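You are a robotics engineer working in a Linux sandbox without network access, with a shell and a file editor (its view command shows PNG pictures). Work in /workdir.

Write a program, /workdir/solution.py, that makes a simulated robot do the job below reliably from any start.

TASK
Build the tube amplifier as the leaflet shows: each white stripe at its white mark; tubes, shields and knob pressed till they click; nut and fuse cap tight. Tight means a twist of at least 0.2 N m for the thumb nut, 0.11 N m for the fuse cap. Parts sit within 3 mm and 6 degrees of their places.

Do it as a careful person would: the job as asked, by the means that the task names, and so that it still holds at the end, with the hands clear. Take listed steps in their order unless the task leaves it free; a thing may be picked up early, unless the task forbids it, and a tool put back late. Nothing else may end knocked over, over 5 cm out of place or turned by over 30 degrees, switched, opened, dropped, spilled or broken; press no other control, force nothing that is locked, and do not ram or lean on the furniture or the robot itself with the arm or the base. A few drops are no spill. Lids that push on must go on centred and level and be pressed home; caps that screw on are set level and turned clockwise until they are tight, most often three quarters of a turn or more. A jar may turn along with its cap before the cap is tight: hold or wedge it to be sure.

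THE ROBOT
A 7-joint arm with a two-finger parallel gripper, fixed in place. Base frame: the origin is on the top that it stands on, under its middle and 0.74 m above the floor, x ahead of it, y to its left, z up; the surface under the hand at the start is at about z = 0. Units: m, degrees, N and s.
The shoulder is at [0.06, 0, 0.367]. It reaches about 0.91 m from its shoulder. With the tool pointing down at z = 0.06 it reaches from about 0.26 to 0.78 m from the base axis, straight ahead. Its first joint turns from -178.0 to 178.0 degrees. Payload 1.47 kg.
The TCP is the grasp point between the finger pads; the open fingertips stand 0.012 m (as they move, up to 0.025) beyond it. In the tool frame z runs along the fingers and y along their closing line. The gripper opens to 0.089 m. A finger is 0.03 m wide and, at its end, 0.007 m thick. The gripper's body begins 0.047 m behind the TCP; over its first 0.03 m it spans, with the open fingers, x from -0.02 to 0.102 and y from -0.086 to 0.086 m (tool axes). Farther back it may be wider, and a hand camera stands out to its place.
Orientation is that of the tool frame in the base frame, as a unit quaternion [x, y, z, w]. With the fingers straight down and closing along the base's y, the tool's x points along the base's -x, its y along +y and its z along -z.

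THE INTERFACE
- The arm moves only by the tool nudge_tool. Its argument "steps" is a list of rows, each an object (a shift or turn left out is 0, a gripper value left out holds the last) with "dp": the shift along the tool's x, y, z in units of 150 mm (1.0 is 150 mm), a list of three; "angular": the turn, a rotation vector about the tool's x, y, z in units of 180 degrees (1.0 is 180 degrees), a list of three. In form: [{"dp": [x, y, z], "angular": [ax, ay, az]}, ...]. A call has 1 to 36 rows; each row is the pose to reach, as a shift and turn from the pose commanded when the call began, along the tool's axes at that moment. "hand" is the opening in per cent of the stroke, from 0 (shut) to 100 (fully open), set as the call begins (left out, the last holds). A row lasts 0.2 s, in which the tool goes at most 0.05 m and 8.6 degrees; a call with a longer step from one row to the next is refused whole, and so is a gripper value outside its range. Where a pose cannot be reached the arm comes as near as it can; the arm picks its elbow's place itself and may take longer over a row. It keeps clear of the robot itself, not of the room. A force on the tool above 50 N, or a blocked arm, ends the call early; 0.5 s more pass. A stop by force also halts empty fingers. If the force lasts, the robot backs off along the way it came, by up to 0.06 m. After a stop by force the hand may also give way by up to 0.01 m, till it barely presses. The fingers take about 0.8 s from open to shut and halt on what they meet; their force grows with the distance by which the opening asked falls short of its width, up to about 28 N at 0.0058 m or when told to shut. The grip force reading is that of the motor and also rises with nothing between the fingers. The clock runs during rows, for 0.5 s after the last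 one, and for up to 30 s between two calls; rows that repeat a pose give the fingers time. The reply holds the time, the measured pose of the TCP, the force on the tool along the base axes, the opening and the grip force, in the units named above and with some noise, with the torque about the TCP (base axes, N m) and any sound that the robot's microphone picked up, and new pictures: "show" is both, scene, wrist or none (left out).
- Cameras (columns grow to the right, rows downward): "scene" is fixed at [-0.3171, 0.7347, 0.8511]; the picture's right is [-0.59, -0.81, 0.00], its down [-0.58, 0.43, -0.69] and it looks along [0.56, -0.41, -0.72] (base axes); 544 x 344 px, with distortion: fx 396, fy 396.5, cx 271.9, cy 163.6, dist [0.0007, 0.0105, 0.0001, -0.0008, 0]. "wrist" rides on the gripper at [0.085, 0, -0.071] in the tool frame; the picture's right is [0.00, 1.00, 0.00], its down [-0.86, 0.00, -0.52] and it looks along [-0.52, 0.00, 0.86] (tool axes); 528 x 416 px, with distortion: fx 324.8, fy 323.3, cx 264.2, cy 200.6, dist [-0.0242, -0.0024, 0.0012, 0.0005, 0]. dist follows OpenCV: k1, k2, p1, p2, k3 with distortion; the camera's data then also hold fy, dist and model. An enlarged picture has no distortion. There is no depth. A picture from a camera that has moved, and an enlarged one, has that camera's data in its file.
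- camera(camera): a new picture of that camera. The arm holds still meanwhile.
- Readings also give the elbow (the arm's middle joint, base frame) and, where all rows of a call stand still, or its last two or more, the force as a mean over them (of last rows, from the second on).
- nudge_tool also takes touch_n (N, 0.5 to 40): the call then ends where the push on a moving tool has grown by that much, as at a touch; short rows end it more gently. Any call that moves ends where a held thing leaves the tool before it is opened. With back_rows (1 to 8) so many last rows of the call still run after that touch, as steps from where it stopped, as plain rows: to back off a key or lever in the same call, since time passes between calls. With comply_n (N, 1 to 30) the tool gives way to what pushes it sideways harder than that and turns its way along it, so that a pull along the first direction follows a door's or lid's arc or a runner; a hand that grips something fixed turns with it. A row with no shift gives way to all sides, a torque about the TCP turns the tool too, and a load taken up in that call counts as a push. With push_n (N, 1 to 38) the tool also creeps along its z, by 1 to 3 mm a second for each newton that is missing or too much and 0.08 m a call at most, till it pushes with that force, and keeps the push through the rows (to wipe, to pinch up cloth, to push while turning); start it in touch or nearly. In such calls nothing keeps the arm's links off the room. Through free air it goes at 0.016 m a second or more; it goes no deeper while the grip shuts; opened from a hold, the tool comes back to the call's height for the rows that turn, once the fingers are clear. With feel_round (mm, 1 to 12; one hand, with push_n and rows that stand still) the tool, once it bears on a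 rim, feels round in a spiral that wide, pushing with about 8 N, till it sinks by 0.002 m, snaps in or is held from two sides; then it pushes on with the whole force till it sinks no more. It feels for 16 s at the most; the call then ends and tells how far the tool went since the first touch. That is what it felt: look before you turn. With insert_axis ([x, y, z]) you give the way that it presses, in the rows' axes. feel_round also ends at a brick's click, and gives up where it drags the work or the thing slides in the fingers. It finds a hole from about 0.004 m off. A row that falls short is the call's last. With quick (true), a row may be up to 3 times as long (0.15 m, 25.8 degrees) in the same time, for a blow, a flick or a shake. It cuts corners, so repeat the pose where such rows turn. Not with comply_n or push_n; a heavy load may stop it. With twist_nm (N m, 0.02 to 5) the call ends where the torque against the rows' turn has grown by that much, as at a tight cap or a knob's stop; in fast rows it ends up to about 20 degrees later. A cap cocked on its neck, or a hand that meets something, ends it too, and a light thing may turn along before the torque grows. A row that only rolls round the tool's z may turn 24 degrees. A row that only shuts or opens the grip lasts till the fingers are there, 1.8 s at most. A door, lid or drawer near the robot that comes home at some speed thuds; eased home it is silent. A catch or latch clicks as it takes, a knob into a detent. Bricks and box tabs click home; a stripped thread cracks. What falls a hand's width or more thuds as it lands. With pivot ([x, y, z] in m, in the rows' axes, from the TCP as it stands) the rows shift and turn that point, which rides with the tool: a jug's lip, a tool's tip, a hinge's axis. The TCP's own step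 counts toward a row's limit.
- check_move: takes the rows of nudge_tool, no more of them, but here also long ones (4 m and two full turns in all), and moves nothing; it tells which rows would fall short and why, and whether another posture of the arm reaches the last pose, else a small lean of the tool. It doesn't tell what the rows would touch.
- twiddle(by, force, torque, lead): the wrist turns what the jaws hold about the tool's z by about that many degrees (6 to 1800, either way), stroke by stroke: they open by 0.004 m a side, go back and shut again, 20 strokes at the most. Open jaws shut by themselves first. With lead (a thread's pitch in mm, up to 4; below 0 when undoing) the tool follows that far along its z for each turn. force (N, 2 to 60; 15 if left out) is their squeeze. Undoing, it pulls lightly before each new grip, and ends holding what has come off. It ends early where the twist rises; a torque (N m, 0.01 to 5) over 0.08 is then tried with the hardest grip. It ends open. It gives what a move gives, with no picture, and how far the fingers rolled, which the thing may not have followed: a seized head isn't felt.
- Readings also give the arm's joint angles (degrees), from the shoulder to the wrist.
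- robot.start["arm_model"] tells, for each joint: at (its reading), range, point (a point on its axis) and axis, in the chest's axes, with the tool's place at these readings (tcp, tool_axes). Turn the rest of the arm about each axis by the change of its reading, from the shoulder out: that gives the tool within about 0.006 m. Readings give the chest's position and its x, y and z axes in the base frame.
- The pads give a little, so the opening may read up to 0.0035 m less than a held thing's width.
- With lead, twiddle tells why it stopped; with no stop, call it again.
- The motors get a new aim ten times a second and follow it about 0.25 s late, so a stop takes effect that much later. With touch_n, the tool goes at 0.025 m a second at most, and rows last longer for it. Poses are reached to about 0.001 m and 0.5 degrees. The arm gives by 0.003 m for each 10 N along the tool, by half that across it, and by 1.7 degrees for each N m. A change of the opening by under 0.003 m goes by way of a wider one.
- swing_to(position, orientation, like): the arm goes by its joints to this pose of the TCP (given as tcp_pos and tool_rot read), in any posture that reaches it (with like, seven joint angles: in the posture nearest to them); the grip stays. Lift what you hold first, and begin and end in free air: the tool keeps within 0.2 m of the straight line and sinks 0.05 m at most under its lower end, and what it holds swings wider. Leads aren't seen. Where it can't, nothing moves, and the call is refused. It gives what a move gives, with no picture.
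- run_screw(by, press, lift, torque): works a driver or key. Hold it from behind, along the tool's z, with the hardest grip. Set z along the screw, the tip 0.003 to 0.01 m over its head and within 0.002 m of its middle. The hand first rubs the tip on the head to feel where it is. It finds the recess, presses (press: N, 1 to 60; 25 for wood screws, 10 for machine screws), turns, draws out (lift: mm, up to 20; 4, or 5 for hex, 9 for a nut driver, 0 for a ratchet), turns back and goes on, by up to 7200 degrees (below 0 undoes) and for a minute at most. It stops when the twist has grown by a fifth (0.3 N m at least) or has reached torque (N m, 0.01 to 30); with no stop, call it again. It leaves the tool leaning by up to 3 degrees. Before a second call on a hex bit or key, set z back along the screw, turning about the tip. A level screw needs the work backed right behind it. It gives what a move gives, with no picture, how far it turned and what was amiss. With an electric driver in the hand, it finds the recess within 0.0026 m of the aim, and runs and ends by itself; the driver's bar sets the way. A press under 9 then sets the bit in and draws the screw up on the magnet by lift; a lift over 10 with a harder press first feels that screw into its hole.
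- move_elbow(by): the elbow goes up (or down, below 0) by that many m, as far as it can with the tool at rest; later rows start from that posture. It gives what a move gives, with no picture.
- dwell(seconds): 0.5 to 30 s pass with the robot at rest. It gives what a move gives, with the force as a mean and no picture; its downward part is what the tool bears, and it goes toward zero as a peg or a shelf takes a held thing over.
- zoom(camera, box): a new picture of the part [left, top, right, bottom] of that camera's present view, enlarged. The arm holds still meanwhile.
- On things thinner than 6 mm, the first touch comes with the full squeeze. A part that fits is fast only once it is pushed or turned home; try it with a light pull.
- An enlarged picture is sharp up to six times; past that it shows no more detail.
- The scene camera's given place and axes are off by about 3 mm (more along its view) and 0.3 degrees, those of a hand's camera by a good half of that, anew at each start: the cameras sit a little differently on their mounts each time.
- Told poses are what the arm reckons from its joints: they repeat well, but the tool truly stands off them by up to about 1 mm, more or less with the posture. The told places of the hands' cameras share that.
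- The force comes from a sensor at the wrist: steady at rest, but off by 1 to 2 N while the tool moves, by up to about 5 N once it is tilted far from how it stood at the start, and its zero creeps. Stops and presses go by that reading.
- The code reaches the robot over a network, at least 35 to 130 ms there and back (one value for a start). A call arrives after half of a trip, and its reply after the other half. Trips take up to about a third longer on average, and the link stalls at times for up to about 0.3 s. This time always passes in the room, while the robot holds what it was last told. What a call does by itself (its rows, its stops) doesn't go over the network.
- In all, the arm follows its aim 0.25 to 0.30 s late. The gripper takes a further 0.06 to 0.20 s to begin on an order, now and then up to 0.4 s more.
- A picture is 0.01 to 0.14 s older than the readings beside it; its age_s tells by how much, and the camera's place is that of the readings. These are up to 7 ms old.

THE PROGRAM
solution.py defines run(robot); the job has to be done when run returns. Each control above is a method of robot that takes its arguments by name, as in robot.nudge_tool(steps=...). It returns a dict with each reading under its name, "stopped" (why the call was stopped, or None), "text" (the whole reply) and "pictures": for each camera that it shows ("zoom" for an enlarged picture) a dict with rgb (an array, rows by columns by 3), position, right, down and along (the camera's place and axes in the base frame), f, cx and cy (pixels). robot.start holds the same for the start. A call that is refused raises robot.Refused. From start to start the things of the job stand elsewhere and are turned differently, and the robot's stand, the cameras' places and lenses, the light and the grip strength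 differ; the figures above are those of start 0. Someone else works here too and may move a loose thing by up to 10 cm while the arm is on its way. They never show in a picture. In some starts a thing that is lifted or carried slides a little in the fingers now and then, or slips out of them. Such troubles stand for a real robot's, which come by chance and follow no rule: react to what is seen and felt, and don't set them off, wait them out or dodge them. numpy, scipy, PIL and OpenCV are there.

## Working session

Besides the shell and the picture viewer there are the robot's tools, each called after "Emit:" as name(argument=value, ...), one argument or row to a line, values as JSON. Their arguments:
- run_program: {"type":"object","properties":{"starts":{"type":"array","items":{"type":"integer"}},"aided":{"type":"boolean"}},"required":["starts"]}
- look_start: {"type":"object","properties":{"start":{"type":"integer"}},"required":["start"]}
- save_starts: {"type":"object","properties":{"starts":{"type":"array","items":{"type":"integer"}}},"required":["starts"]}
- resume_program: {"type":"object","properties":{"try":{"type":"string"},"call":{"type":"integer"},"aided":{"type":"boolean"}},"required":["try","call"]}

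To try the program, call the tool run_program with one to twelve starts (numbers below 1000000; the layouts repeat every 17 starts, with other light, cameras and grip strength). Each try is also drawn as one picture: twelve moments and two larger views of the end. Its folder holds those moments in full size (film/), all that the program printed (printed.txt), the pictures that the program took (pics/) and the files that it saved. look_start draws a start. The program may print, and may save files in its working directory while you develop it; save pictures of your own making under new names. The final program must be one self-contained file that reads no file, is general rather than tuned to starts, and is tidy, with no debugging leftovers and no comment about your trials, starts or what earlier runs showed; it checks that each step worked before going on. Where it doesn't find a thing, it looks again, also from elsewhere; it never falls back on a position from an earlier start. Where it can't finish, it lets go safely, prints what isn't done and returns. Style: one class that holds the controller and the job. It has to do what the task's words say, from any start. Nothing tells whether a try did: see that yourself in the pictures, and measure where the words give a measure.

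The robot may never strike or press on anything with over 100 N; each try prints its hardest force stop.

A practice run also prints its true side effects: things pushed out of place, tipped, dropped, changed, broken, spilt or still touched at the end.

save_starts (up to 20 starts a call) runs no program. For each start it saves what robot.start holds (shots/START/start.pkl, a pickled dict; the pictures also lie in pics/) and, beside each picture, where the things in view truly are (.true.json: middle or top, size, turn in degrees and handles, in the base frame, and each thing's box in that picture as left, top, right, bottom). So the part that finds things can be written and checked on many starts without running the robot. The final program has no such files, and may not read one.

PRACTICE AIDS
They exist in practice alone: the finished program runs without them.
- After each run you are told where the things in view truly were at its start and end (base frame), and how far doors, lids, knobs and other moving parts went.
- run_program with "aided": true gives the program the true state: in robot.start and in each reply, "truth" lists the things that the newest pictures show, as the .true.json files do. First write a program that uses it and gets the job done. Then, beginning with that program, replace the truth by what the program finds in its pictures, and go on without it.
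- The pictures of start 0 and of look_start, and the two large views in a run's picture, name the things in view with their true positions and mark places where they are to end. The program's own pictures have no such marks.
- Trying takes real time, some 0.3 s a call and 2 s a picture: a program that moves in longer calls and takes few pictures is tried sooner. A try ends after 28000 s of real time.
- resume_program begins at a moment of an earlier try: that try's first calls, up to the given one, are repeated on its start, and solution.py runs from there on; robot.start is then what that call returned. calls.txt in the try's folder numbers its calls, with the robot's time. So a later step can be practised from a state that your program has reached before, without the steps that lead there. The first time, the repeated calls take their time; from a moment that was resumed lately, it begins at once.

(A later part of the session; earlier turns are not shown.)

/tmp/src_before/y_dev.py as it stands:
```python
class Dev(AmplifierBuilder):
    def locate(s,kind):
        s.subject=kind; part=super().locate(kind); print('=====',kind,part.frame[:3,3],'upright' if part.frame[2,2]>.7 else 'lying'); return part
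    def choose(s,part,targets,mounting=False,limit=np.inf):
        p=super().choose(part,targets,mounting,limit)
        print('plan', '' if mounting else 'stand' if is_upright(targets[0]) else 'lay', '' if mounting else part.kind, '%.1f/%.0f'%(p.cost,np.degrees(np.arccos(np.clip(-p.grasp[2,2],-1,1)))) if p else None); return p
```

```bash
cd /workdir; cat src/a_geometry.py
```

```text
"""Build the tube amplifier: cover, thumb nut, fuse, fuse cap, knob, tubes and shields.

Things are found by fitting their edges to the pictures. Grasps and routes are chosen with a
sphere model of the arm. Poses are 4 x 4 frames; lengths are in metres, angles in degrees.
A part's frame lies at its foot, with z along its axis and x toward its white stripe.
"""
import contextlib
import itertools
import re
from types import SimpleNamespace as Record

import cv2
import numpy as np
from scipy.spatial.transform import Rotation

SHOULDER = np.array([.06, 0, .367])
UP = np.array([0, 0, 1.])
STROKE = .089
PLAY = .012
LOOKING = .07
HOVER = .09
TABLE = (.98, .82)
STUD = (.0824, .0358)

# width: between the pads; tips: fingertip height over the foot; mounts: places on the deck;
# mouth and home: height of the foot where it first meets its mount, and when seated;
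# repeat: the turn after which the part fits again (0: any); mark: where its stripe has to point;
# slack: for a part that does not click, how far over its home it counts as put on.
PARTS = {
    'cover': Record(width=.056, depth=.070, height=.058, tips=.030, repeat=180, slack=.0025,
                    mounts=[STUD], mouth=.104, home=.050),
    'thumb nut': Record(width=.027, height=.014, tips=.003, repeat=0, tight=.2, pitch=.001,
                        slack=.0085, mounts=[STUD], mouth=.119, home=.108),
    'fuse': Record(width=.006, height=.032, tips=.020, repeat=0, slack=.0025,
                   mounts=[(.0468, -.0465)], mouth=.068, home=.052),
    'fuse cap': Record(width=.026, height=.025, tips=.009, repeat=0, tight=.11, pitch=.002,
                       slack=.0078, mounts=[(.0468, -.0465)], mouth=.0696, home=.0625),
    'knob': Record(width=.031, height=.018, tips=.004, repeat=360, mark=90,
                   mounts=[(.1053, -.0465)], mouth=.064, home=.053),
    'tall tube': Record(width=.035, height=.101, tips=.056, repeat=360, mark=-90,
                        mounts=[(-.0155, .0423), (-.088, .0423)], mouth=.063, home=.0515),
    'short tube': Record(width=.031, height=.073, tips=.038, repeat=360, mark=-90,
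                         mounts=[(-.0155, -.0363), (-.088, -.0363)], mouth=.063, home=.0515),
    'shield': Record(width=.039, height=.078, tips=.048, repeat=0,
                     mounts=[(-.0155, -.0363), (-.088, -.0363)], mouth=.1245, home=.050),
}
# holes: where the parts of these kinds stand; floor: the height of their feet there.
RACKS = {
    'holder': Record(width=.124, depth=.124, height=.018, kinds=('tall tube', 'short tube'),
                     holes=[(x, y) for x in (-.035, .035) for y in (-.035, .035)], floor=.005),
    'block': Record(width=.044, depth=.044, height=.014, kinds=('fuse',), holes=[(0, 0)], floor=0),
}
THINGS = {**RACKS, **PARTS}
TRANSFORMER = Record(width=.047, depth=.061, height=.104, tips=.08)


# ---------------------------------------------------------------- frames

def turn(axis, degrees):
    """A turn about 'x', 'y' or 'z'. An array of angles gives a stack of frames."""
    angle = np.radians(degrees)
    frame = np.zeros(np.shape(angle) + (4, 4)) + np.eye(4)
    i, j = {'x': (1, 2), 'y': (2, 0), 'z': (0, 1)}[axis]
    frame[..., i, i] = frame[..., j, j] = np.cos(angle)
    frame[..., j, i], frame[..., i, j] = np.sin(angle), -np.sin(angle)
    return frame


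def shift(x=0, y=0, z=0):
    offset = np.stack(np.broadcast_arrays(x, y, z), -1)
    frame = np.zeros(offset.shape[:-1] + (4, 4)) + np.eye(4)
    frame[..., :3, 3] = offset
    return frame


def spin(vector):
    """The frame of a rotation vector in radians."""
    frame = np.zeros(np.shape(vector)[:-1] + (4, 4)) + np.eye(4)
    frame[..., :3, :3] = Rotation.from_rotvec(vector).as_matrix()
    return frame


def rotation_vector(frame):
    return Rotation.from_matrix(frame[..., :3, :3]).as_rotvec()


def moved(frame, offset):
    """The frame shifted along the base axes."""
    return shift(*np.moveaxis(np.asarray(offset), -1, 0)) @ frame


def inverse(frame):
    return np.linalg.inv(frame)


def apply(frame, points):
    return np.asarray(points) @ np.swapaxes(frame[..., :3, :3], -1, -2) + frame[..., None, :3, 3]


def length(vectors):
    return np.linalg.norm(vectors, axis=-1)


def unit(vectors):
    return vectors / (length(vectors)[..., None] + 1e-12)


def dot(a, b):
    return (a * b).sum(-1)


def heading(vectors):
    return np.degrees(np.arctan2(vectors[..., 1], vectors[..., 0]))


def wrap(degrees):
    return (degrees + 180) % 360 - 180


def is_upright(frame):
    return frame[2, 2] > .7


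def middle(thing):
    return apply(thing.frame, [THINGS[thing.kind].height / 2 * UP])[0]


def apart(first, second):
    """How far the points of a hand-sized thing lie apart between two frames."""
    probes = [[0, 0, 0], [0, 0, .06], [.04, 0, 0]]
    return length(apply(first, probes) - apply(second, probes)).max()


def line(start, goal, count=30):
    """Frames from start to goal along a straight line, turning evenly."""
    share = np.linspace(0, 1, count)[:, None]
    frames = start @ spin(share * rotation_vector(inverse(start) @ goal))
    frames[:, :3, 3] = start[:3, 3] + share * (goal - start)[:3, 3]
    return frames


# ---------------------------------------------------------------- solids and the arm's model

def prism(frame, size_x, size_y, low, high, corner=0., margin=.012):
    """An upright solid in `frame`; `margin` is the room that the arm likes to leave round it."""
    return Record(into=inverse(frame @ shift(z=(low + high) / 2)), corner=corner, margin=margin,
                  half=np.array([size_x / 2 - corner, size_y / 2 - corner, (high - low) / 2]))


def cylinder(frame, width, low, high, margin=.012):
    return prism(frame, width, width, low, high, width / 2, margin)


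def distance(points, solid):
    """Signed distance of points from a solid."""
    x, y, z = np.moveaxis(np.abs(apply(solid.into, points)) - solid.half, -1, 0)
    flat = np.hypot(np.maximum(x, 0), np.maximum(y, 0)) + np.minimum(np.maximum(x, y), 0)
    flat -= solid.corner
    return np.hypot(np.maximum(flat, 0), np.maximum(z, 0)) + np.minimum(np.maximum(flat, z), 0)


def solid_for(spec, frame):
    if hasattr(spec, 'depth'):
        return prism(frame, spec.width, spec.depth, 0, spec.height,
                     margin=.004 if hasattr(spec, 'holes') else .012)
    return cylinder(frame, spec.width, 0, spec.height)


def solid_of(thing):
    return solid_for(THINGS[thing.kind], thing.frame)


def chassis_solids(chassis):
    stud = chassis @ shift(*STUD)
    core = [prism(stud, .048, .063, 0, .104, margin=.002), cylinder(stud, .006, 0, .119, .002)]
    for solid in core:
        solid.transformer = True
    return [prism(chassis, .294, .164, 0, .051, margin=.003)] + core


def mount_solids(chassis):
    """The sockets and the fuse holder."""
    return [cylinder(chassis @ shift(*mount), width, 0, height, .002)
            for kind, width, height in (('tall tube', .034, .063), ('short tube', .034, .063),
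                                        ('fuse', .017, .0686)) for mount in PARTS[kind].mounts]


def mount_frame(chassis, spec, mount):
    return chassis @ shift(*mount, spec.home) @ turn('z', getattr(spec, 'mark', 0))


def percent(opening):
    return float(np.clip(100 * opening / STROKE, 0, 100))


def fingertip(opening):
    """How far the fingertips stand beyond the TCP."""
    return np.sqrt(.055 ** 2 - (opening / 2 - .009) ** 2) - .0299


def hand_spheres(opening):
    """The hand as rows of x, y, z and radius in the tool frame."""
    tip, inner = fingertip(opening), opening / 2
    spheres = [(-.04, 0, -.095, .018), (-.04, 0, -.122, .018), (.091, 0, -.078, .022),
               (.091, 0, -.097, .022), (.05, 0, -.125, .014), (.07, 0, -.11, .014),
               (0, 0, -.072, .025), (0, 0, -.17, .045), (0, 0, -.21, .045), (0, 0, -.25, .05)]
    for side in (-1, 1):
        for back, thick in ((0, .007), (.01, .008), (.02, .013), (.03, .015), (.04, .018),
                            (.05, .026), (.061, .034)):
            spheres += [(x, side * (inner + thick), tip - back, 0) for x in (-.015, 0, .015)]
        spheres += [(x, side * inner, tip - back, 0) for x in (-.015, .015) for back in (0, .02)]
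        spheres += [(0, side * (inner + .031), z, .016) for z in (-.057, -.08)]
        spheres += [(0, side * .03, -.072, .025), (0, side * .016, -.105, .038),
                    (0, side * .016, -.135, .038)]
    return np.array(spheres)


def span(spec, grip=None):
    """A part's width between the pads in this grip, or else in the widest."""
    if grip is not None and abs(grip[1, 1]) < .7:
        return spec.width
    return getattr(spec, 'depth', spec.width)


def hull(spec):
    """Points on a part's outside, in its frame."""
    if hasattr(spec, 'depth'):
        rim = [(x * spec.width / 2, y * spec.depth / 2) for x in (-1, 0, 1) for y in (-1, 0, 1)]
    else:
        rim = spec.width / 2 * turn('z', np.arange(0, 360, 45))[:, :2, 0]
    return np.array([(x, y, z) for x, y in rim for z in np.linspace(0, spec.height, 4)])


def laden_spheres(spec, grip):
    """The hand with a part in it; `grip` is the part's frame in the tool frame."""
    points = apply(grip, hull(spec))
    return np.vstack([hand_spheres(span(spec, grip)), np.c_[points, np.zeros(len(points))]])


def forward(joints):
    """The tool's frames for a stack of joint angles."""
    frame = shift(*SHOULDER)
    links = [(0, 0), (0, 0), (0, 0), (.0525, .293), (-.0775, .3425), (0, 0), (-.076, .247)]
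    for (x, z), axis, angle in zip(links, 'zyzyzyz', joints.T):
        frame = frame @ shift(x, 0, z) @ turn(axis, angle)
    return frame @ turn('z', 180)


def joints_for(tool):
    """Joint angles that bring the tool to this frame with the elbow up."""
    bearing = heading(tool[:3, 3] - SHOULDER)
    joints = np.array([bearing, 0, 0, 130, 0, 50, wrap(bearing - heading(tool[:3, 0]))])
    trials = np.diag([1, 1, .3, 1, 1, 1, 1])
    for _ in range(16):
        tools = forward(np.vstack([joints, joints + trials]))
        errors = np.c_[(tool - tools)[:, :3, 3], .25 * rotation_vector(tool @ inverse(tools))]
        slopes = errors[0] - errors[1:]
        step = slopes @ np.linalg.solve(slopes.T @ slopes + 1e-7 * np.eye(6), errors[0]) @ trials
        joints = joints + step / max(1, np.abs(step).max() / 25)
    return wrap(joints + [0, 0, 0, -90, 0, 0, 0]) + [0, 0, 0, 90, 0, 0, 0]


def arm_posture(tools):
    """The elbow-up posture for a stack of tool frames: its strain and the links' spheres."""
    axis = tools[:, :3, 2]
    flange = tools[:, :3, 3] - .247 * axis - SHOULDER
    upper, fore = np.hypot(.0525, .293), np.hypot(.0775, .3425)
    hinge = unit(np.cross(UP, flange))
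    for _ in range(10):
        wrist = flange + .076 * unit(np.cross(hinge, axis))
        side, span = unit(np.cross(UP, wrist)), length(wrist)
        outward = np.cross(side, UP)
        fold = np.arccos(np.clip((span ** 2 - upper ** 2 - fore ** 2) / (2 * upper * fore), -1, 1))
        pitch = (np.arctan2(dot(wrist, outward), wrist[:, 2])
                 - np.arctan2(fore * np.sin(fold), upper + fore * np.cos(fold)))
        slope = (pitch + fold + np.arctan2(.0775, .3425))[:, None]
        forearm = np.sin(slope) * outward + np.cos(slope) * UP
        hinge = unit(hinge + unit(np.cross(forearm, axis) + .45 * side))
    elbow = upper * (np.sin(pitch)[:, None] * outward + np.cos(pitch)[:, None] * UP)
    bend = np.degrees(fold) + 22.9
    twist = np.degrees(np.arccos(np.clip(dot(hinge, side), -1, 1)))
    roll = np.degrees(np.arccos(np.clip(-dot(hinge, tools[:, :3, 1]), -1, 1)))
    strain = (twist / 70) ** 2
    for value, easy, limit in ((bend, 162, 177), (-bend, -65, -40), (twist, 80, 115),
                               (roll, 145, 169), (-length(wrist[:, :2]), -.11, -.06)):
        share = np.maximum(value - easy, 0) / (limit - easy)
        strain = strain + np.where(share < 1, 3 * share ** 2, np.inf)
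    links = [(wrist, .05), ((wrist + flange) / 2, .055), (elbow, .07), (elbow - .06 * side, .06)]
    links += [(wrist - back * forearm - aside * hinge, .045) for back, aside in
              ((0, .055), (.06, .06), (.12, .04), (.18, 0), (.25, 0), (.32, 0))]
    trunk = [(0 * side, .062), (.06 * side, .06), (.3 * elbow + .04 * side, .055),
             (.6 * elbow, .055)]

    def stack(spheres):
        return np.stack([c for c, _ in spheres], 1) + SHOULDER, np.array([r for _, r in spheres])

    return strain, stack(links), stack(trunk)


def pole_gap(links, radii):
    return (distance(links, POLE) - radii).min(-1)


def elbow_behind(tools):
    """How far the elbow stands behind the shoulder, where it can sweep into the pole."""
    links = arm_posture(tools)[1][0] - SHOULDER
    return -dot(links[:, 2], unit(links[:, 0] * [1, 1, 0]))


def risk(tools, spheres, solids, most_strain=np.inf):
    """What it costs to hold the tool at each of these frames; infinite where it cannot be."""
    shape, tools = tools.shape[:-2], tools.reshape(-1, 4, 4)
    strain, (links, link_radii), (trunk, trunk_radii) = arm_posture(tools)
    hand = apply(tools, spheres[:, :3])
    big = (spheres[:, 3] > 0) | (spheres[:, 2] > .025)

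    def penalty(gap, margin):
        return np.where(gap > .0015, 6 * np.maximum(1 - gap / margin, 0) ** 2, np.inf)

    gaps = length(hand[:, big, None] - trunk[:, None]) - spheres[big, 3, None] - trunk_radii
    cost = np.minimum(strain, most_strain) + penalty(gaps.min((1, 2)) - .005, .02)
    cost += penalty(pole_gap(links, link_radii) - .012, .03)
    for solid in solids:
        near = np.isfinite(cost) & (distance(tools[:, :3, 3], solid) < .35)
        gap = (distance(hand[near], solid) - spheres[:, 3]).min(1, initial=1)
        cost[near] += penalty(gap, solid.margin)
        if solid.into is not POLE.into:
            cost += penalty((distance(links, solid) - link_radii).min(1), .04)
    return cost.reshape(shape)


def way_out(tools):
    """The steepest way up that keeps a part between the open pads."""
    closing = tools[..., :3, 1]
    return unit(UP - closing * closing[..., 2:])


def grasp_options(spec, frame, floor=0.):
    """Tool frames in the part's frame, by yaw and by style, and what each of them costs."""
    yaws = np.arange(0, 360, 90 if hasattr(spec, 'depth') else 10)
    clearance = .003 if is_upright(frame) or spec.height > .04 else .0016
    if is_upright(frame):
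        tilts = np.array([0, 8, -8, 16, -16, 25, -25, 35, -35, 45, -45, 55, -55])
        angles = np.radians(np.abs(tilts))
        heights, bites = spec.tips + .012 * np.cos(angles) + .015 * np.sin(angles), .012
        costs = (tilts / 16) ** 2
    else:
        slants = np.array([45, 55, 65, 78, 90, 105, 125, 135])
        tilts, shares, bites = map(np.ravel, np.meshgrid(
            np.r_[slants, -slants], np.linspace(0, 1, 5), (.012, .007, .004)))
        heights = .32 * spec.height + shares * max(.36 * spec.height, .18 * spec.height + .012)
        costs = (np.minimum(np.abs(tilts), 90) / 70) ** 2 + 1 - shares + 250 * (.012 - bites)
    tip = fingertip(spec.width)
    grasps = (turn('z', yaws)[:, None] @ shift(z=heights) @ turn('x', 180) @ turn('y', tilts)
              @ shift(z=bites - tip))
    tools, hand = frame @ grasps, hand_spheres(spec.width + PLAY)
    tips = np.vstack([hand, hand_spheres(spec.width)])
    lowest = apply(tools, tips[tips[:, 2] > .01, :3])[..., 2].min(-1)
    lift = np.maximum(floor + clearance - lowest, 0) / way_out(tools)[..., 2].clip(.5)
    grasps = inverse(frame) @ moved(tools, lift[..., None] * way_out(tools))
    axis = apply(inverse(grasps), np.linspace(.25, 1, 61)[:, None] * spec.height * UP)
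    covered = .75 * spec.height * ((np.abs(axis[..., 0]) < .015) & (axis[..., 2] < tip)).mean(-1)
    body = hand[hand[:, 3] > 0]
    room = distance(apply(grasps, body[:, :3]), solid_for(spec, np.eye(4))) - body[:, 3]
    good = (room.min(-1) > .003) & (covered > .0018)
    good &= (tools[..., 2, 2] < -.55) & (np.abs(tools[..., 2, 1]) < .55)
    costs = costs + 12 * tools[..., 2, 1] ** 2 + 5 * np.maximum(1 - covered / .008, 0)
    return yaws, grasps, np.where(good, costs, np.inf)


def station_risk(tools, spec, solids, rise=None, costs=0.):
    """Adds the risk of setting a part down from `rise` at these frames, or else of taking it."""
    stops = [(0, 0, PLAY), (0, 0, 0)]
    if rise is None:
        stops += [(0, back, PLAY) for back in (.02, .05, HOVER)] + [(.02, 0, 0)]
    else:
        stops += [(up, 0, PLAY) for up in (.015, .035, .06, rise)]
    worst = np.where(np.isfinite(costs), np.zeros(tools.shape[:-2]), np.inf)
    for up, back, play in stops:
        left = np.isfinite(worst)
        if left.any():
            there = moved(tools[left] @ shift(z=-back), up * way_out(tools[left]))
            cost = risk(there, hand_spheres(span(spec) + play), solids)
            if up and rise is None:
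                # A part that cannot be lifted where it stands can still be drawn aside first.
                cost = cost.clip(max=12)
            worst[left] = np.maximum(worst[left], cost)
    return costs + worst


def stroke_cost(costs):
    """What screwing adds at each yaw: it needs a wide free run, most of it still ahead."""
    free = costs < costs.min(0) + 4
    ahead, behind = (np.cumprod([np.roll(free, sense * k, 0) for k in range(33)], 0).sum(0) * 10
                     for sense in (1, -1))
    return 300 / np.clip(ahead + behind - 20, 1, 320) + 60 / (ahead + 1)


def mounting_cost(chassis):
    """How awkward the whole job is with the chassis standing at this frame."""
    total, solids = 0, STAND + chassis_solids(chassis)
    for kind, spec in PARTS.items():
        for mount in spec.mounts:
            target = mount_frame(chassis, spec, mount)
            _, grasps, costs = grasp_options(spec, target)
            costs = station_risk(target @ grasps, spec, solids, spec.mouth - spec.home + .06, costs)
            if hasattr(spec, 'tight'):
                costs += stroke_cost(costs)
            total += min(costs.min(), 40) ** 2 / 8
            if kind not in ('fuse', 'short tube'):
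                solids.append(solid_for(spec, target))
    return total


POLE = cylinder(shift(-.095, .17), .075, .1, 2, margin=.03)
STAND = [POLE, prism(shift(.0025, .0485), .283, .361, .063, .104, margin=.015),
         cylinder(shift(.06), .14, 0, .115), cylinder(shift(.06), .11, .1, .33, margin=.02)]
UNDER_STAND = prism(shift(.0025, .0485), .24, .31, 0, .104)
```

```bash
cd /workdir; ls runs | tail -3; ls runs/037*; cat src/z_log.py; cat src/y_dev.py; cat dev/mall.sh
```

```text
037_start185
037_start186
037_start201
runs/037_start173:
calls.txt
film
film.png
log.txt
pics
pics.pkl
printed.txt
solution.py

runs/037_start175:
calls.txt
film
film.png
log.txt
pics
pics.pkl
printed.txt
solution.py

runs/037_start178:
calls.txt
film
film.png
log.txt
pics
pics.pkl
printed.txt
solution.py

runs/037_start183:
calls.txt
film
film.png
log.txt
pics
pics.pkl
printed.txt
solution.py

runs/037_start184:
calls.txt
film
film.png
log.txt
pics
pics.pkl
printed.txt
solution.py

runs/037_start185:
calls.txt
film
film.png
log.txt
pics
pics.pkl
printed.txt
solution.py

runs/037_start186:
calls.txt
film
film.png
log.txt
pics
pics.pkl
printed.txt
solution.py

runs/037_start201:
calls.txt
film
film.png
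log.txt
pics
pics.pkl
printed.txt
solution.py


# ===== development harness =====
import pickle, time
class Logged:
    def __init__(s, robot):
        s.r = robot; s.Refused = robot.Refused; s.start = robot.start; s.n = 0; s.truth = robot.start.get('truth', []); s.pics = []; s.owner = None; s.limit = globals().get('LIMIT', 1400)
    def __getattr__(s, name):
        def call(**k):
            import inspect
            who = '/'.join([f.function for f in inspect.stack(0)[1:7] if f.function not in ('follow', 'call', 'build', 'run', 'picture', 'close_up', 'fit', 'fetch', 'persist', 'prepare', '<module>', '_run_code', 'run_path', '_run_module_code', 'move')][:3][::-1])
            s.n += 1
            if s.owner and s.owner.reply['time_s'] > s.start['time_s'] + s.limit: raise SystemError('dev time limit')
            try: r = getattr(s.r, name)(**k)
            except s.Refused as e:
                print(s.n, who, name, 'REFUSED', str(e)[:200]); raise
            extra = [l[:60 if name != 'check_move' and l.startswith('stopped') else 170] for l in r['text'].split('\n') if l and not l.startswith(('time_s', 'tcp_pos', 'tool_rot', 'contact_force', 'moment', 'opening', 'finger_force', 'joint', 'elbow', 'chest', 'stops so', 'truth', 'mean f', 'pic'))]
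            if name in ('camera', 'zoom'):
                s.truth = r.get('truth', []); o = s.owner
                p = list(r['pictures'].values())[0]
                s.pics.append(dict(n=s.n, who=who, pic={a: b for a, b in p.items() if a != 'rgb'}, camera=k['camera'], truth=s.truth, tool=o.tool.copy(), opening=o.reply['opening'], held=o.held and o.held.kind, grip=o.grip, q=o.reply['joint angles'],
                                   subject=getattr(o, 'subject', None), mount=o.camera, state=pickle.dumps(dict(chassis=o.chassis, table=o.table, leaflet=o.leaflet, loose=o.loose, fitted=o.fitted, camera=o.camera, wood=o.wood))))
                print(s.n, who, name)
            elif name == 'check_move':
                print(s.n, who, 'check', extra)
            else:
                print(s.n, who, len(k.get('steps', [])), {a: (round(b, 2) if isinstance(b, float) else b) for a, b in k.items() if a not in ('steps', 'insert_axis', 'position', 'orientation', 'like', 'pivot')} or '', 't%.0f' % r['time_s'], 'p', *np.round(np.array(r['tcp_pos']) * 1000, 1), 'F', *r['contact_force'], 'Mz', r['moment'][2], 'o%.1f' % (1000 * r['opening']), 'q', *np.round(r['joint angles']).astype(int), extra or '')
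            return r
        return call
    def save(s):
        pickle.dump(s.pics, open('pics.pkl', 'wb'))
def run(robot):
    np.set_printoptions(precision=4, suppress=True, linewidth=200)
    log = Logged(robot)
    b = globals().get('Dev', AmplifierBuilder)(log); log.owner = b
    import contextlib
    try:
        with open('log.txt', 'w') as f, contextlib.redirect_stdout(f): b.build()
    except SystemError as e: print(e)
    finally:
        print(*[l[:150] for l in open('log.txt') if l.startswith(('All', 'Not', 'NO ', 'survey:', 'TROUBLE') + tuple(k + ':' for k in PARTS))][:12], sep='', end='')
        print(*[l[:40] + l[l.find('[\'the'):][:60] + '\n' for l in open('log.txt') if 'leant' in l][:3], end='')
        import resource; log.save(); print('cpu', round(time.process_time()), 'MB', resource.getrusage(0).ru_maxrss // 1000, 'calls', log.n, 'pics', len(log.pics), 'robot time', b.reply['time_s'])
import sys
def _spy(name, text, callers=None):
    inner = globals()[name]
    def outer(*a, **k):
        r = inner(*a, **k); who = sys._getframe(1).f_code.co_name
        if callers is None or who in callers: print(who, text(r, *a, **k))
        return r
    globals()[name] = outer
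def _fit(r, p, v): return f'{p.kind} {r.scores} like {likeness(r):.2f} moved {((r.frame - p.frame)[:3, 3] * 1000).round(1)} axis {r.frame[:3, 2].round(2)}'
_spy('settle', _fit, ('measure', 'check_place')); _spy('find_pose', _fit)
_spy('find_stripe', lambda r, p, v: f'stripe {r[0]:.1f} {r[1]:.2f}')
_spy('find_grip', lambda r, k, t, g, v: f'{k} {((r - g)[:3, 3] * 1000).round(1)} {np.degrees(rotation_vector(r @ inverse(g))).round(1)}')
_spy('follow_chassis', lambda r, c, f, v: f'{r[1]:.2f} {((inverse(c) @ r[0])[:2, 3] * 1000).round(1)} {heading((inverse(c) @ r[0])[:3, 0]):.2f}')
_spy('find_seat', lambda r, *a: f'edges {r[1]:.2f}', ('judge_seat',))
_spy('judge_seat', lambda r, p, v: f'{p.kind} {r[0]} {r[1] and round(r[1], 1)} az {wrap(heading(v.frame[:3, 3] - p.frame[:3, 3]) - heading(p.frame[:3, 0])):.0f}'); _spy('find_lean', _fit)
class Dev(AmplifierBuilder):
    def locate(s,kind):
        s.subject=kind; part=super().locate(kind)
        if part: print('=====',kind,part.frame[:3,3],'upright' if part.frame[2,2]>.7 else 'lying' if part.frame[2,2]>-.7 else 'overturned')
        return part
    def choose(s,part,targets,limit=np.inf,mounting=False,**k):
        p=super().choose(part,targets,limit,mounting,**k)
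        print('plan', '' if mounting else 'stand' if is_upright(targets[0]) else 'lay', '' if mounting else part.kind, '%.1f/%.0f'%(p.cost,np.degrees(np.arccos(np.clip(-p.grasp[2,2],-1,1)))) if p else None); return p
    def take_stock(s,views,places,least):
        old=list(s.loose); super().take_stock(views,places,least)
        print('stock',len(views),least,*[f'{t.kind} {likeness(t):.2f} {(middle(t)*1000).round()}' for t in s.loose if not any(t is o for o in old)],'missing',s.missing())
    def where(s,target): print('height',s.held.kind,round(s.height_over(target)*1000,1),s.clicked,((s.tool@s.grip-target)[:2,3]@s.chassis[:2,:2]*1000).round(1))
    def lower(s,target,mouth): super().lower(target,mouth); s.where(target)
    def press_home(s,target,mouth):
        n=s.reply['time_s']
        try: super().press_home(target,mouth)
        finally:
            if s.held and 'first touch' in s.reply['text']: s.where(target)
    def tighten(s,pivot,torque):
        r=super().tighten(pivot,torque); print('tight',round(r,3),s.reply['moment'],s.reply['finger_force']); return r
    def unplug(s,part,error): print('UNPLUG',part.kind,round(error,1)); super().unplug(part,error)
cd /workdir; export OMP_NUM_THREADS=1 OPENBLAS_NUM_THREADS=1; timeout 500 python3 dev/mock.py 0 1 2 3 4 5 6 7 8 > /tmp/m1 2>&1 & timeout 500 python3 dev/mock.py 9 10 11 12 13 14 15 16 > /tmp/m2 2>&1; wait; cat /tmp/m1 /tmp/m2 | sed 's/  */ /g; s/plan //g'
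```

```bash
cd /workdir; grep -n "does not get tight" -B12 -A30 runs/037_start175/log.txt | cut -c1-200 | head -90; cat dev/st.py | head -60
```

```text
296-273 mount/screw 15 {'quick': True} t485 p 289.2 -175.3 139.5 F -4.7 -0.1 -1.0 Mz -0.06 o35.3 q -24 -14 -24 173 -56 9 -115 
297-274 mount/screw/fingers 1 {'hand': 0.0} t486 p 285.9 -177.2 140.2 F -14.7 -5.7 3.8 Mz -0.14 o27.1 q -25 -14 -25 173 -57 9 -114 
298-275 mount/screw/roll 31 {'comply_n': 2, 'twist_nm': 0.27} t494 p 283.6 -190.7 139.6 F -5.5 2.1 0.5 Mz 0.05 o27.1 q -30 -10 -17 165 29 26 69 
299-276 mount/screw/fingers 1 {'hand': 39.33} t495 p 283.6 -190.6 139.6 F -0.3 0.5 0.1 Mz -0.01 o35.3 q -30 -10 -17 165 29 26 69 
300-277 mount/screw 14 {'quick': True} t500 p 292.2 -180.9 141.3 F 0.1 0.4 0.4 Mz 0.0 o35.3 q -23 -13 -26 172 -58 9 -113 
301-278 mount/screw/fingers 1 {'hand': 0.0} t501 p 289.3 -182.9 141.3 F -8.3 -3.5 4.1 Mz -0.03 o26.7 q -23 -14 -26 172 -58 10 -113 
302-279 mount/screw/roll 31 {'comply_n': 2, 'twist_nm': 0.27} t508 p 279.1 -184.4 140.6 F -2.7 -6.7 0.3 Mz -0.03 o27.1 q -26 -14 -16 171 57 16 70 
303-280 mount/screw/fingers 1 {'hand': 39.33} t510 p 279.1 -184.4 140.6 F -0.2 0.6 0.4 Mz -0.02 o35.3 q -26 -14 -16 171 57 16 70 
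304-281 mount/screw 15 {'quick': True} t513 p 284.6 -174.4 138.8 F -8.5 -1.4 1.1 Mz -0.08 o37.0 q -25 -14 -24 173 -56 10 -115 
305-282 mount/screw/fingers 1 {'hand': 0.0} t514 p 285.4 -176.2 138.3 F -8.9 -6.7 0.1 Mz -0.08 o27.1 q -25 -14 -24 173 -57 10 -114 
306-283 screw/let_go/fingers 1 {'hand': 43.93} t516 p 285.3 -176.2 138.2 F -0.3 0.6 0.3 Mz 0.01 o39.3 q -26 -14 -24 173 -57 9 -114 
307-284 mount/screw/let_go 4  t518 p 288.1 -176.3 210.0 F 0.1 0.7 0.1 Mz 0.01 o39.3 q -15 -39 -27 172 -39 34 -129 
308:thumb nut: it does not get tight
309-285 recover/rise 2  t520 p 287.4 -176.1 230.0 F 0.0 0.6 0.1 Mz 0.01 o39.3 q -14 -44 -26 171 -37 40 -130 
310-check_chassis 0.00 [-102.9 -101.6] -24.68
311-286 sweep/look_at/travel 1 {'hand': 78.65} t551 p 287.4 -176.2 229.7 F -0.1 0.0 0.3 Mz 0.02 o70.3 q -14 -43 -26 171 -37 40 -130 
312-287 look_at/travel/swing 0  t553 p 340.8 -201.8 230.1 F -0.2 0.5 0.3 Mz 0.02 o70.3 q -34 -16 -2 150 -1 45 -140 
313-288 sweep/look_at/travel 2  t554 p 341.1 -201.5 173.9 F -0.1 0.6 0.7 Mz 0.03 o70.3 q -33 -7 -3 153 0 34 -140 
314-289 recover/search/sweep camera
315-290 sweep/look_at/travel 2 {'hand': 78.65} t556 p 340.8 -201.0 243.9 F 0.0 0.2 0.2 Mz 0.03 o70.3 q -32 -17 -3 149 -1 48 -140 
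316-291 look_at/travel/swing 0  t562 p 289.6 -53.9 244.2 F -0.3 0.2 0.2 Mz 0.04 o70.3 q -16 -19 1 149 2 74 148 
317-292 recover/search/sweep camera
318-293 sweep/look_at/travel 1 {'hand': 78.65} t563 p 289.6 -54.0 244.2 F -0.3 0.4 0.2 Mz 0.04 o70.3 q -16 -19 1 149 2 74 148 
319-294 look_at/travel/swing 0  t566 p 197.3 -360.5 244.3 F 0.0 0.6 0.3 Mz 0.02 o70.3 q -66 -9 -3 141 0 48 21 
320-295 sweep/look_at/travel 2  t568 p 198.0 -361.1 175.0 F 0.0 -0.1 0.3 Mz 0.03 o70.3 q -65 0 -4 146 0 34 21 
321-296 recover/search/sweep camera
322-297 sweep/look_at/travel 1 {'hand': 78.65} t569 p 198.0 -360.7 214.0 F -0.2 0.5 0.4 Mz 0.02 o70.3 q -65 -6 -4 144 -1 41 22 
323-298 look_at/travel/swing 0  t571 p 476.6 -142.0 213.6 F -0.1 0.0 0.1 Mz 0.02 o70.3 q -20 4 1 132 0 44 -3 
324-299 recover/search/sweep camera
325-300 sweep/look_at/travel 5 {'hand': 78.65} t573 p 305.3 -98.3 193.8 F -0.3 0.1 0.2 Mz 0.02 o70.3 q -21 -18 -1 158 0 52 -8 
326-301 recover/search/sweep camera
327-302 sweep/look_at/travel 1 {'hand': 78.65} t575 p 306.4 -98.4 213.8 F -0.5 0.1 0.3 Mz 0.02 o70.3 q -21 -21 -1 156 0 57 -8 
328-303 look_at/travel/swing 0  t577 p 402.1 -130.8 214.0 F -0.2 0.2 0.6 Mz 0.03 o70.3 q -20 -9 0 148 0 42 -81 
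329-304 recover/search/sweep camera
330-stock 6 0.75 missing ['thumb nut', 'shield']
331-305 sweep/look_at/travel 5 {'hand': 78.65} t584 p 417.1 14.1 255.0 F -0.1 0.0 0.1 Mz 0.03 o70.3 q -10 -16 12 146 4 50 -61 
332-306 recover/search/sweep camera
333-307 sweep/look_at/travel 5 {'hand': 78.65} t586 p 318.6 -123.4 214.7 F 0.1 0.3 0.5 Mz 0.03 o70.3 q -25 -26 -1 162 0 45 -70 
334-308 recover/search/sweep camera
335-309 sweep/look_at/travel 1 {'hand': 78.65} t587 p 320.3 -123.5 215.1 F 0.0 0.2 0.3 Mz 0.03 o70.3 q -25 -26 0 162 -1 44 -70 
336-310 recover/search/sweep camera
337-311 sweep/look_at/travel 1 {'hand': 78.65} t588 p 320.2 -123.6 215.2 F 0.0 0.3 0.3 Mz 0.03 o70.3 q -25 -26 0 162 -1 44 -70 
338-312 look_at/travel/swing 0  t590 p 386.8 97.1 214.4 F 0.1 0.5 0.1 Mz 0.03 o70.3 q 16 -14 0 152 0 42 -104 
import sys; sys.path[:0]=['/workdir','/workdir/dev']
import solution as S
from solution import *
from data import *
from mont import mont
np.set_printoptions(precision=3,suppress=True,linewidth=200)
def builder(p):
    b=AmplifierBuilder.__new__(AmplifierBuilder); vars(b).update(mistaken=[],out_of_reach=[],held=None,grip=None,tidy=True,tool=p['tool'],reply={'opening':p['opening'],'joint angles':p['q']}); vars(b).update(pickle.loads(p['state']))
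    if p['held']: b.held=[t for t in b.loose if t.kind==p['held']][0]; b.grip=p['grip']
    return b
def at(P,n): return [p for p in P if p['n']==n][0]
```

```bash
cd /workdir; cat dev/mock.py; cat /tmp/m1 /tmp/m2 | sed 's/  */ /g; s/plan //g' | cut -c1-220
```

```text
import sys,io,contextlib,time,copy,glob,re; sys.path[:0]=['/workdir','/workdir/dev']
import solution as S
from solution import *
from cam import start
from data import *
class Mock:
    class Refused(Exception): pass
    def __init__(s,k):
        s.start=start(k); s.T=shift(*s.start['tcp_pos']); s.T[:3,:3]=Rotation.from_quat(s.start['tool_rot']).as_matrix(); s.o=.089; s.t=0; s.b=None; s.turns=0
    def rep(s,stopped=None,text=''):
        return dict(tcp_pos=s.T[:3,3].tolist(),tool_rot=Rotation.from_matrix(s.T[:3,:3]).as_quat().tolist(),opening=s.o,stopped=stopped,text=text,time_s=s.t,pictures={**s.start['pictures'],'zoom':s.start['pictures']['wrist']},contact_force=[0,0,0],finger_force=0,moment=[0,0,.5*(s.turns==0)],**{'joint angles':[0]*7})
    def nudge_tool(s,steps,hand=None,**k):
        assert 0<len(steps)<=36
        if hand is not None: s.o=hand*.00089 if hand else s.b.w
        T0=s.T; prev=np.eye(4); Pv=shift(*k.get('pivot',(0,0,0)))
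        for r in steps:
            D=Pv@shift(*(np.array(r.get('dp',[0,0,0]))*.15))@spin(np.array(r.get('angular',[0,0,0]))*np.pi)@inverse(Pv)
            e=inverse(prev)@D; assert length(e[:3,3])<.05; prev=D; s.T=T0@D; s.t+=.2
        s.t+=.6
        if 'push_n' in k: return s.rep(text='heard: snap')
        if 'twist_nm' in k:
            s.turns+=len(steps)*8
            if s.turns>500: s.turns=0; return s.rep('twist')
        return s.rep()
    def swing_to(s,position,orientation,like):
        s.T=shift(*position); s.T[:3,:3]=Rotation.from_quat(orientation).as_matrix(); s.t+=3
        return s.rep()
    def check_move(s,steps): return s.rep(text='ok')
    def camera(s,**k): return s.rep()
    zoom=camera
def layout(k):
    run=os.path.basename(glob.glob('/workdir/runs/0[12][90]_start%d'%(68+k))[0]); return pickle.loads(pickle.load(open('/workdir/runs/'+run+'/pics.pkl','rb'))[-1]['state'])
class M(Dev):
    def survey(s):
        st=layout(s.k%17); s.chassis,s.table,s.leaflet,s.loose=st['chassis'],st['table'],st['leaflet'],st['loose']; s.rnd=np.random.default_rng(s.k)
        home=turn('z',heading(s.chassis[:3,3]-SHOULDER)); home=moved(home@shift(.36,0,.4)@turn('x',180),SHOULDER*[1,1,0]); s.swing(home,joints_for(home))
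        for k in s.missing(): s.loose.append(Record(kind=k,frame=shift(*s.free_spots(None,1)[0])))
        for t in s.loose: t.scores=[1,0]; t.fallen=t.hidden=False; t.floor=t.frame[2,3] if is_upright(t.frame) else 0.
        if os.environ.get('SWEEP'):
            pl=s.resting_places(); v=s.sweep(pl[pl[:,2]==0],.36); n=sum(sees(mask_solids(x,s.surroundings(*s.loose)),[middle(t) for t in s.loose]).astype(int) for x in v); print('sweep',len(v),'%.0fs'%s.robot.t,n); raise KeyError
    def grasp(s,tool,width,*a): s.w=width; return super().grasp(tool,width,*a)
    def inspect(s,part):
        if not s.look_at(middle(part),.2,(22,32)): print('NOLOOK')
        return True
    def put_down(s,t,fl):
        p=s.held; lying=not is_upright(p.frame); super().put_down(t,fl)
        if lying and (is_upright(p.frame) or not p.fallen): p.frame=p.frame@turn('z',s.rnd.uniform(0,360))
    def check_place(s,p): return True
    def check_grip(s): pass
    def check_chassis(s,v): return 0
    def close_up(s,p): return Record(frame=s.tool@s.camera)
    def picture(s,*a): return None
    def resists_a_pull(s): return True
    def search(s,c): print('SEARCH')
def _seat(p,v):
    az=wrap(heading(v.frame[:3,3]-middle(p))-heading(p.frame[:3,0]))
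    if 'tube' not in p.kind: return True,0
    if abs(az)>30: print('az%.0f'%az)
    return True,0 if abs(az)<45 else None
S.judge_seat=_seat
S.find_seat=lambda p,v,x:(p.frame,0)
S.settle=lambda t,v: changed(t,scores=[0,0])
if __name__=='__main__':
  for k in map(int,sys.argv[1:]):
    r=Mock(k%17); b=M(r); b.k=k; r.b=b; t=time.time(); f=io.StringIO()
    try:
        with contextlib.redirect_stdout(f): b.build()
    except KeyError: pass
    L=[l for l in f.getvalue().split('\n') if not l.startswith(('[','height','stroke','stock','rack','twist','tight'))]
    txt=' '.join((l.split('[')[0] if l[:3]=='===' else l).replace('===== ','| ') for l in L)
    txt=txt.replace('thumb ','').replace(' tube','').replace('fuse cap','cap'); txt=re.sub(r'drag cost (\d+\.\d)\d*',r'drag \1',txt); txt=re.sub(r'slide costs \[.*?\]','',txt)
    print(k,'%.0fs cpu, %.0f robot'%(time.time()-t,r.t),txt[:int(os.environ.get("W",600))],flush=True)
0 14s ok mix 0 14 10 worst 7
2 15s ok mix 2 14 4 | worst 6
4 13s ok mix 4 4 6 | worst 6
6 18s ok mix 6 12 5 | worst 14
8 15s ok mix 8 0 6 | worst 5
10 20s ok mix 10 13 16 worst 9
12 23s ok mix 12 5 7 | worst 6
14 15s ok mix 14 14 12 worst 5
16 20s ok mix 16 16 11 worst 5
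18 13s ok mix 1 15 6 | worst 8
20 15s ok mix 3 15 4 | worst 5
22 142s BAD mix 5 13 6 | cover 0.2/0 | nut 4.7/0 | fuse 1.4/16 | cap 3.2/16 | knob 1.5/8 | tall stand tall 2.5/90 | tall 0.0/0 | tall stand tall None lay tall None stand tall None lay tall None stand tall None lay tall N
24 16s ok mix 7 1 7 | worst 7
26 17s ok mix 9 14 8 s worst 5
28 21s ok mix 11 5 12 worst 7
30 18s ok mix 13 1 4 | worst 5
32 19s BAD mix 15 15 12 | cover None stand cover None None stand cover None None stand cover None None stand cover None None stand cover None None stand cover None None stand cover None None stand cover None None stand c
34 16s ok mix 0 1 0 | worst 10
36 17s ok mix 2 6 3 st worst 6
38 35s BAD mix 4 11 8 stand cap 0.8/8 | cover 0.3/8 | nut 5.1/8 | fuse 2.5/16 | cap 6.4/16 | knob 3.1/16 | tall 0.3/8 | tall stand tall 1.6/65 | tall 0.0/0 | short 2.2/16 | short 0.6/8 | shield None stand shield None Non
40 30s BAD mix 6 14 5 | cover 0.3/8 | nut 7.9/16 | fuse 14.4/25 | cap 4.3/16 | knob None stand knob None None stand knob None None stand knob None None stand knob None None stand knob None None stand knob None None stand
42 15s ok mix 8 1 13 | worst 12
44 18s ok mix 10 11 2 worst 5
1 15s ok mix 1 14 7 | worst 6
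3 133s BAD mix 3 13 1 | cover 0.3/8 | nut 5.5/0 | fuse 2.5/25 | cap 6.6/16 | knob 2.7/16 | tall stand tall 2.2/78 | tall 0.3/8 | tall stand tall None lay tall None stand tall None lay tall None stand tall None lay tall N
5 13s ok mix 5 4 6 | worst 4
7 16s ok mix 7 16 10 worst 9
9 25s BAD mix 9 7 14 | cover 0.4/8 | nut 5.2/8 | fuse 2.5/25 | cap None stand cap None None stand cap None None stand cap None None stand cap None None stand cap None None stand cap None None stand cap None None stand ca
11 18s ok mix 11 2 2 | worst 12
13 18s ok mix 13 15 14 worst 14
15 19s ok mix 15 15 15 worst 4
17 19s ok mix 0 7 6 | worst 7
19 19s ok mix 2 10 7 s worst 6
21 18s ok mix 4 6 11 s worst 14
23 15s ok mix 6 0 6 | worst 5
25 18s ok mix 8 10 3 | worst 7
27 16s ok mix 10 0 11 worst 5
29 18s ok mix 12 12 16 worst 5
31 16s ok mix 14 3 16 worst 4
33 19s ok mix 16 1 11 worst 5
35 18s ok mix 1 15 2 | worst 7
37 19s ok mix 3 2 11 s worst 5
39 17s ok mix 5 11 5 | worst 8
41 20s ok mix 7 16 12 worst 5
43 16s ok mix 9 2 16 | worst 5
45 19s ok mix 11 7 13 worst 8
47 20s ok mix 13 1 12 worst 5
```

```bash
cd /workdir; ls dev/t*.py | sort -V | tail -3; cat dev/data.py | head -40; cat $(ls dev/t*.py | sort -V | tail -2)
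```

```text
dev/t13.py
dev/tri.py
dev/truth.py
import pickle,glob,cv2,numpy as np,json,os,sys
def run_pics(name):
    run=glob.glob('/workdir/runs/%s*'%name)[0]
    P=pickle.load(open(run+'/pics.pkl','rb'))
    fs=sorted([f for f in glob.glob(run+'/pics/*.png') if not os.path.basename(f).startswith('000')],key=lambda f:int(os.path.basename(f).split('_')[0]))
    assert len(fs)==len(P),(len(fs),len(P))
    for p,f in zip(P,fs): p['file']=f; p['run']=os.path.basename(run)
    return P
def picture(p): return {**p['pic'],'rgb':cv2.imread(p['file'])[...,::-1].copy()}
def allpics(pattern='016_*'):
    return [p for r in sorted(glob.glob('/workdir/runs/'+pattern)) if os.path.exists(r+'/pics.pkl') for p in run_pics(os.path.basename(r))]
def overlay(S,view,form,frame,gam=.6,im=None,col=(0,255,0)):
    if im is None:
        rgb=np.exp(view.tone[...,2:]+np.dstack([view.tone[...,0],0*view.limit,view.tone[...,1]]))-8; im=(255*(rgb/np.percentile(rgb,99.5)).clip(0,1)**gam).astype(np.uint8)[...,::-1].copy()
        im[view.limit<.01]//=2; im[...,0][view.limit<.01]+=60
    if form is None: return im
    e=S.apply(S.inverse(frame),[view.frame[:3,3]])[0]
    if form.is_round: frame=frame@S.turn('z',S.heading(e)); e=S.apply(S.inverse(frame),[view.frame[:3,3]])[0]
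    p,t,n1,n2=np.split(form.edges,4,1); ok=(S.dot(e-p,n1)>0)|(S.dot(e-p,n2)>0); t=S.unit(t)*.0008
    a=S.project(view,S.apply(frame,p-t))[0]; b=S.project(view,S.apply(frame,p+t))[0]
    for u,v in zip(a[ok],b[ok]):
        if np.abs(u).max()<5000: cv2.line(im,tuple(np.int32(u*16)),tuple(np.int32(v*16)),col,1,cv2.LINE_AA,4)
    return im
_wood={}
def view_of(S,p,P,calibrated=True,hand=True):
    if p['run'] not in _wood and 'mount' in p: _wood[p['run']]=pickle.loads([x for x in P if x['run']==p['run']][-1]['state'])['wood']
    if p['run'] not in _wood:
        q=[x for x in P if x['run']==p['run'] and x['camera']=='wrist'][0]; v=S.make_view(picture(q),S.told_frame(q['pic']),(0,0)); st=pickle.loads(q['state'])
        g=S.apply(st['table'],[[x,y,0] for x in np.arange(-.45,.45,.01) for y in np.arange(-.2,.2,.01)])
        c=S.sample(v.tone,S.project(v,g)[0],np.nan); c=c[np.isfinite(c[:,0])]; c=c[c[:,1]<np.percentile(c[:,1],50)]; _wood[p['run']]=np.median(c,0)[:2]
    cal=pickle.load(open('/workdir/dev/cal.pkl','rb')).get(p['run']) if calibrated and p['camera']=='wrist' else None
    F=S.told_frame(p['pic'])
    if p['camera']=='wrist': F=p['tool']@(p['mount'] if 'mount' in p else S.shift(.085,0,-.071)@S.turn('y',-31.17)@S.turn('z',90)@(cal[0] if cal else np.eye(4)))
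    v=S.make_view(picture(p),F,_wood[p['run']])
    if p['camera']=='wrist' and hand: S.mask_hand(v,p['tool'],p['opening'])
    return v

def subject_truth(S,p,v,k=None):
    k=k or p['subject']; c=[t for t in p['truth'] if S.KIND.get(t['name'])==k]
    if not c: return None
import sys; sys.path.insert(0,'dev')
from cam import *
from scipy.optimize import least_squares
from scipy.spatial.transform import Rotation as Rot
off={7:(0,0),8:(528,0),9:(1056,0),15:(0,419),16:(528,419),17:(1056,419),38:(0,838),39:(528,838),40:(1056,838),47:(528,838),48:(1056,838)}
obs={'A':{7:(141,123),15:(381,711),38:(133,1008)},'B':{7:(413,125),15:(137,711),38:(422,1009)},'C':{7:(158,343),15:(396,526),38:(168,1136)},'D':{7:(388,346),15:(121,526),38:(378,1137),48:(1347,1195)},
'mA':{7:(62,114),15:(454,683),38:(46,973)},'mB':{7:(320.5,116),15:(218.5,682.5),38:(325,974)},'mC':{7:(90,325.5),15:(477.5,502),38:(104,1105.5)},'mD':{7:(311.5,327),15:(212.5,501),38:(308.5,1106)},
'mK':{8:(893,257.5),9:(1112.5,157.5),16:(709.5,491),17:(1535.5,556),39:(896,1042),40:(1111,957),47:(715,917),48:(1541,931)},
'fuse':{8:(743,99),16:(818,809),39:(737,1022),47:(807,1190)},'shaft':{8:(769.5,312),16:(842,507),39:(779,1108),47:(853,976)},
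'stud':{9:(1342,312),17:(1304,711),40:(1336,1190),48:(1315,1187)},
't1':{9:(1208,191),17:(1441,775),40:(1208,1104)},'t2':{9:(1473,192),17:(1205,775),40:(1477,1105)},'t3':{9:(1206,320),17:(1442,594),48:(1440,1081)},'t4':{9:(1450,321),17:(1175,593),48:(1176,1080)},
}
P={i:pic(4,i) for i in off}
names=list(obs)
def cams(x):
    o={}
    for i,c in P.items():
        A=np.column_stack([c['right'],c['down'],c['along']]); A2=A@Rot.from_rotvec(x[3:6]).as_matrix()
        o[i]=dict(c,position=c['position']+A@x[:3],right=A2[:,0],down=A2[:,1],along=A2[:,2])
    return o
def res(x):
    C=cams(x);r=[]
    for k,n in enumerate(names):
        for i,u in obs[n].items(): r+=list((proj(C[i],x[6+3*k:9+3*k])-(np.array(u)-off[i]))*1000/C[i]['f'])
    return np.r_[r,x[:3]/.002,x[3:6]/.003]
x=np.r_[np.zeros(6),np.tile([.344,-.042,.05],len(names))]
s=least_squares(res,x,x_scale='jac'); print(s.x[:3]*1000,np.degrees(s.x[3:6]),np.std(s.fun))
X=s.x[6:].reshape(-1,3); D=dict(zip(names,X))
v=(D['C']+D['D']-D['A']-D['B']); yaw=np.arctan2(v[1],v[0]); print(np.degrees(yaw))
Rc=Rot.from_euler('z',yaw).as_matrix()
for n in names: print(n,np.round((D[n]-[.344,-.042,0])@Rc*1000,1))
pickle.dump((s.x[:6],yaw,D),open('dev/tri.pkl','wb'))
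import json, numpy as np
def truth(s):
    o={}
    for f in ('scene','wrist'):
        for t in json.load(open(f'/workdir/shots/{s}/pics/000_{f}.true.json'))['things']:
            o[(t['name'],tuple(t['centre']))]=t
    return list(o.values())
```

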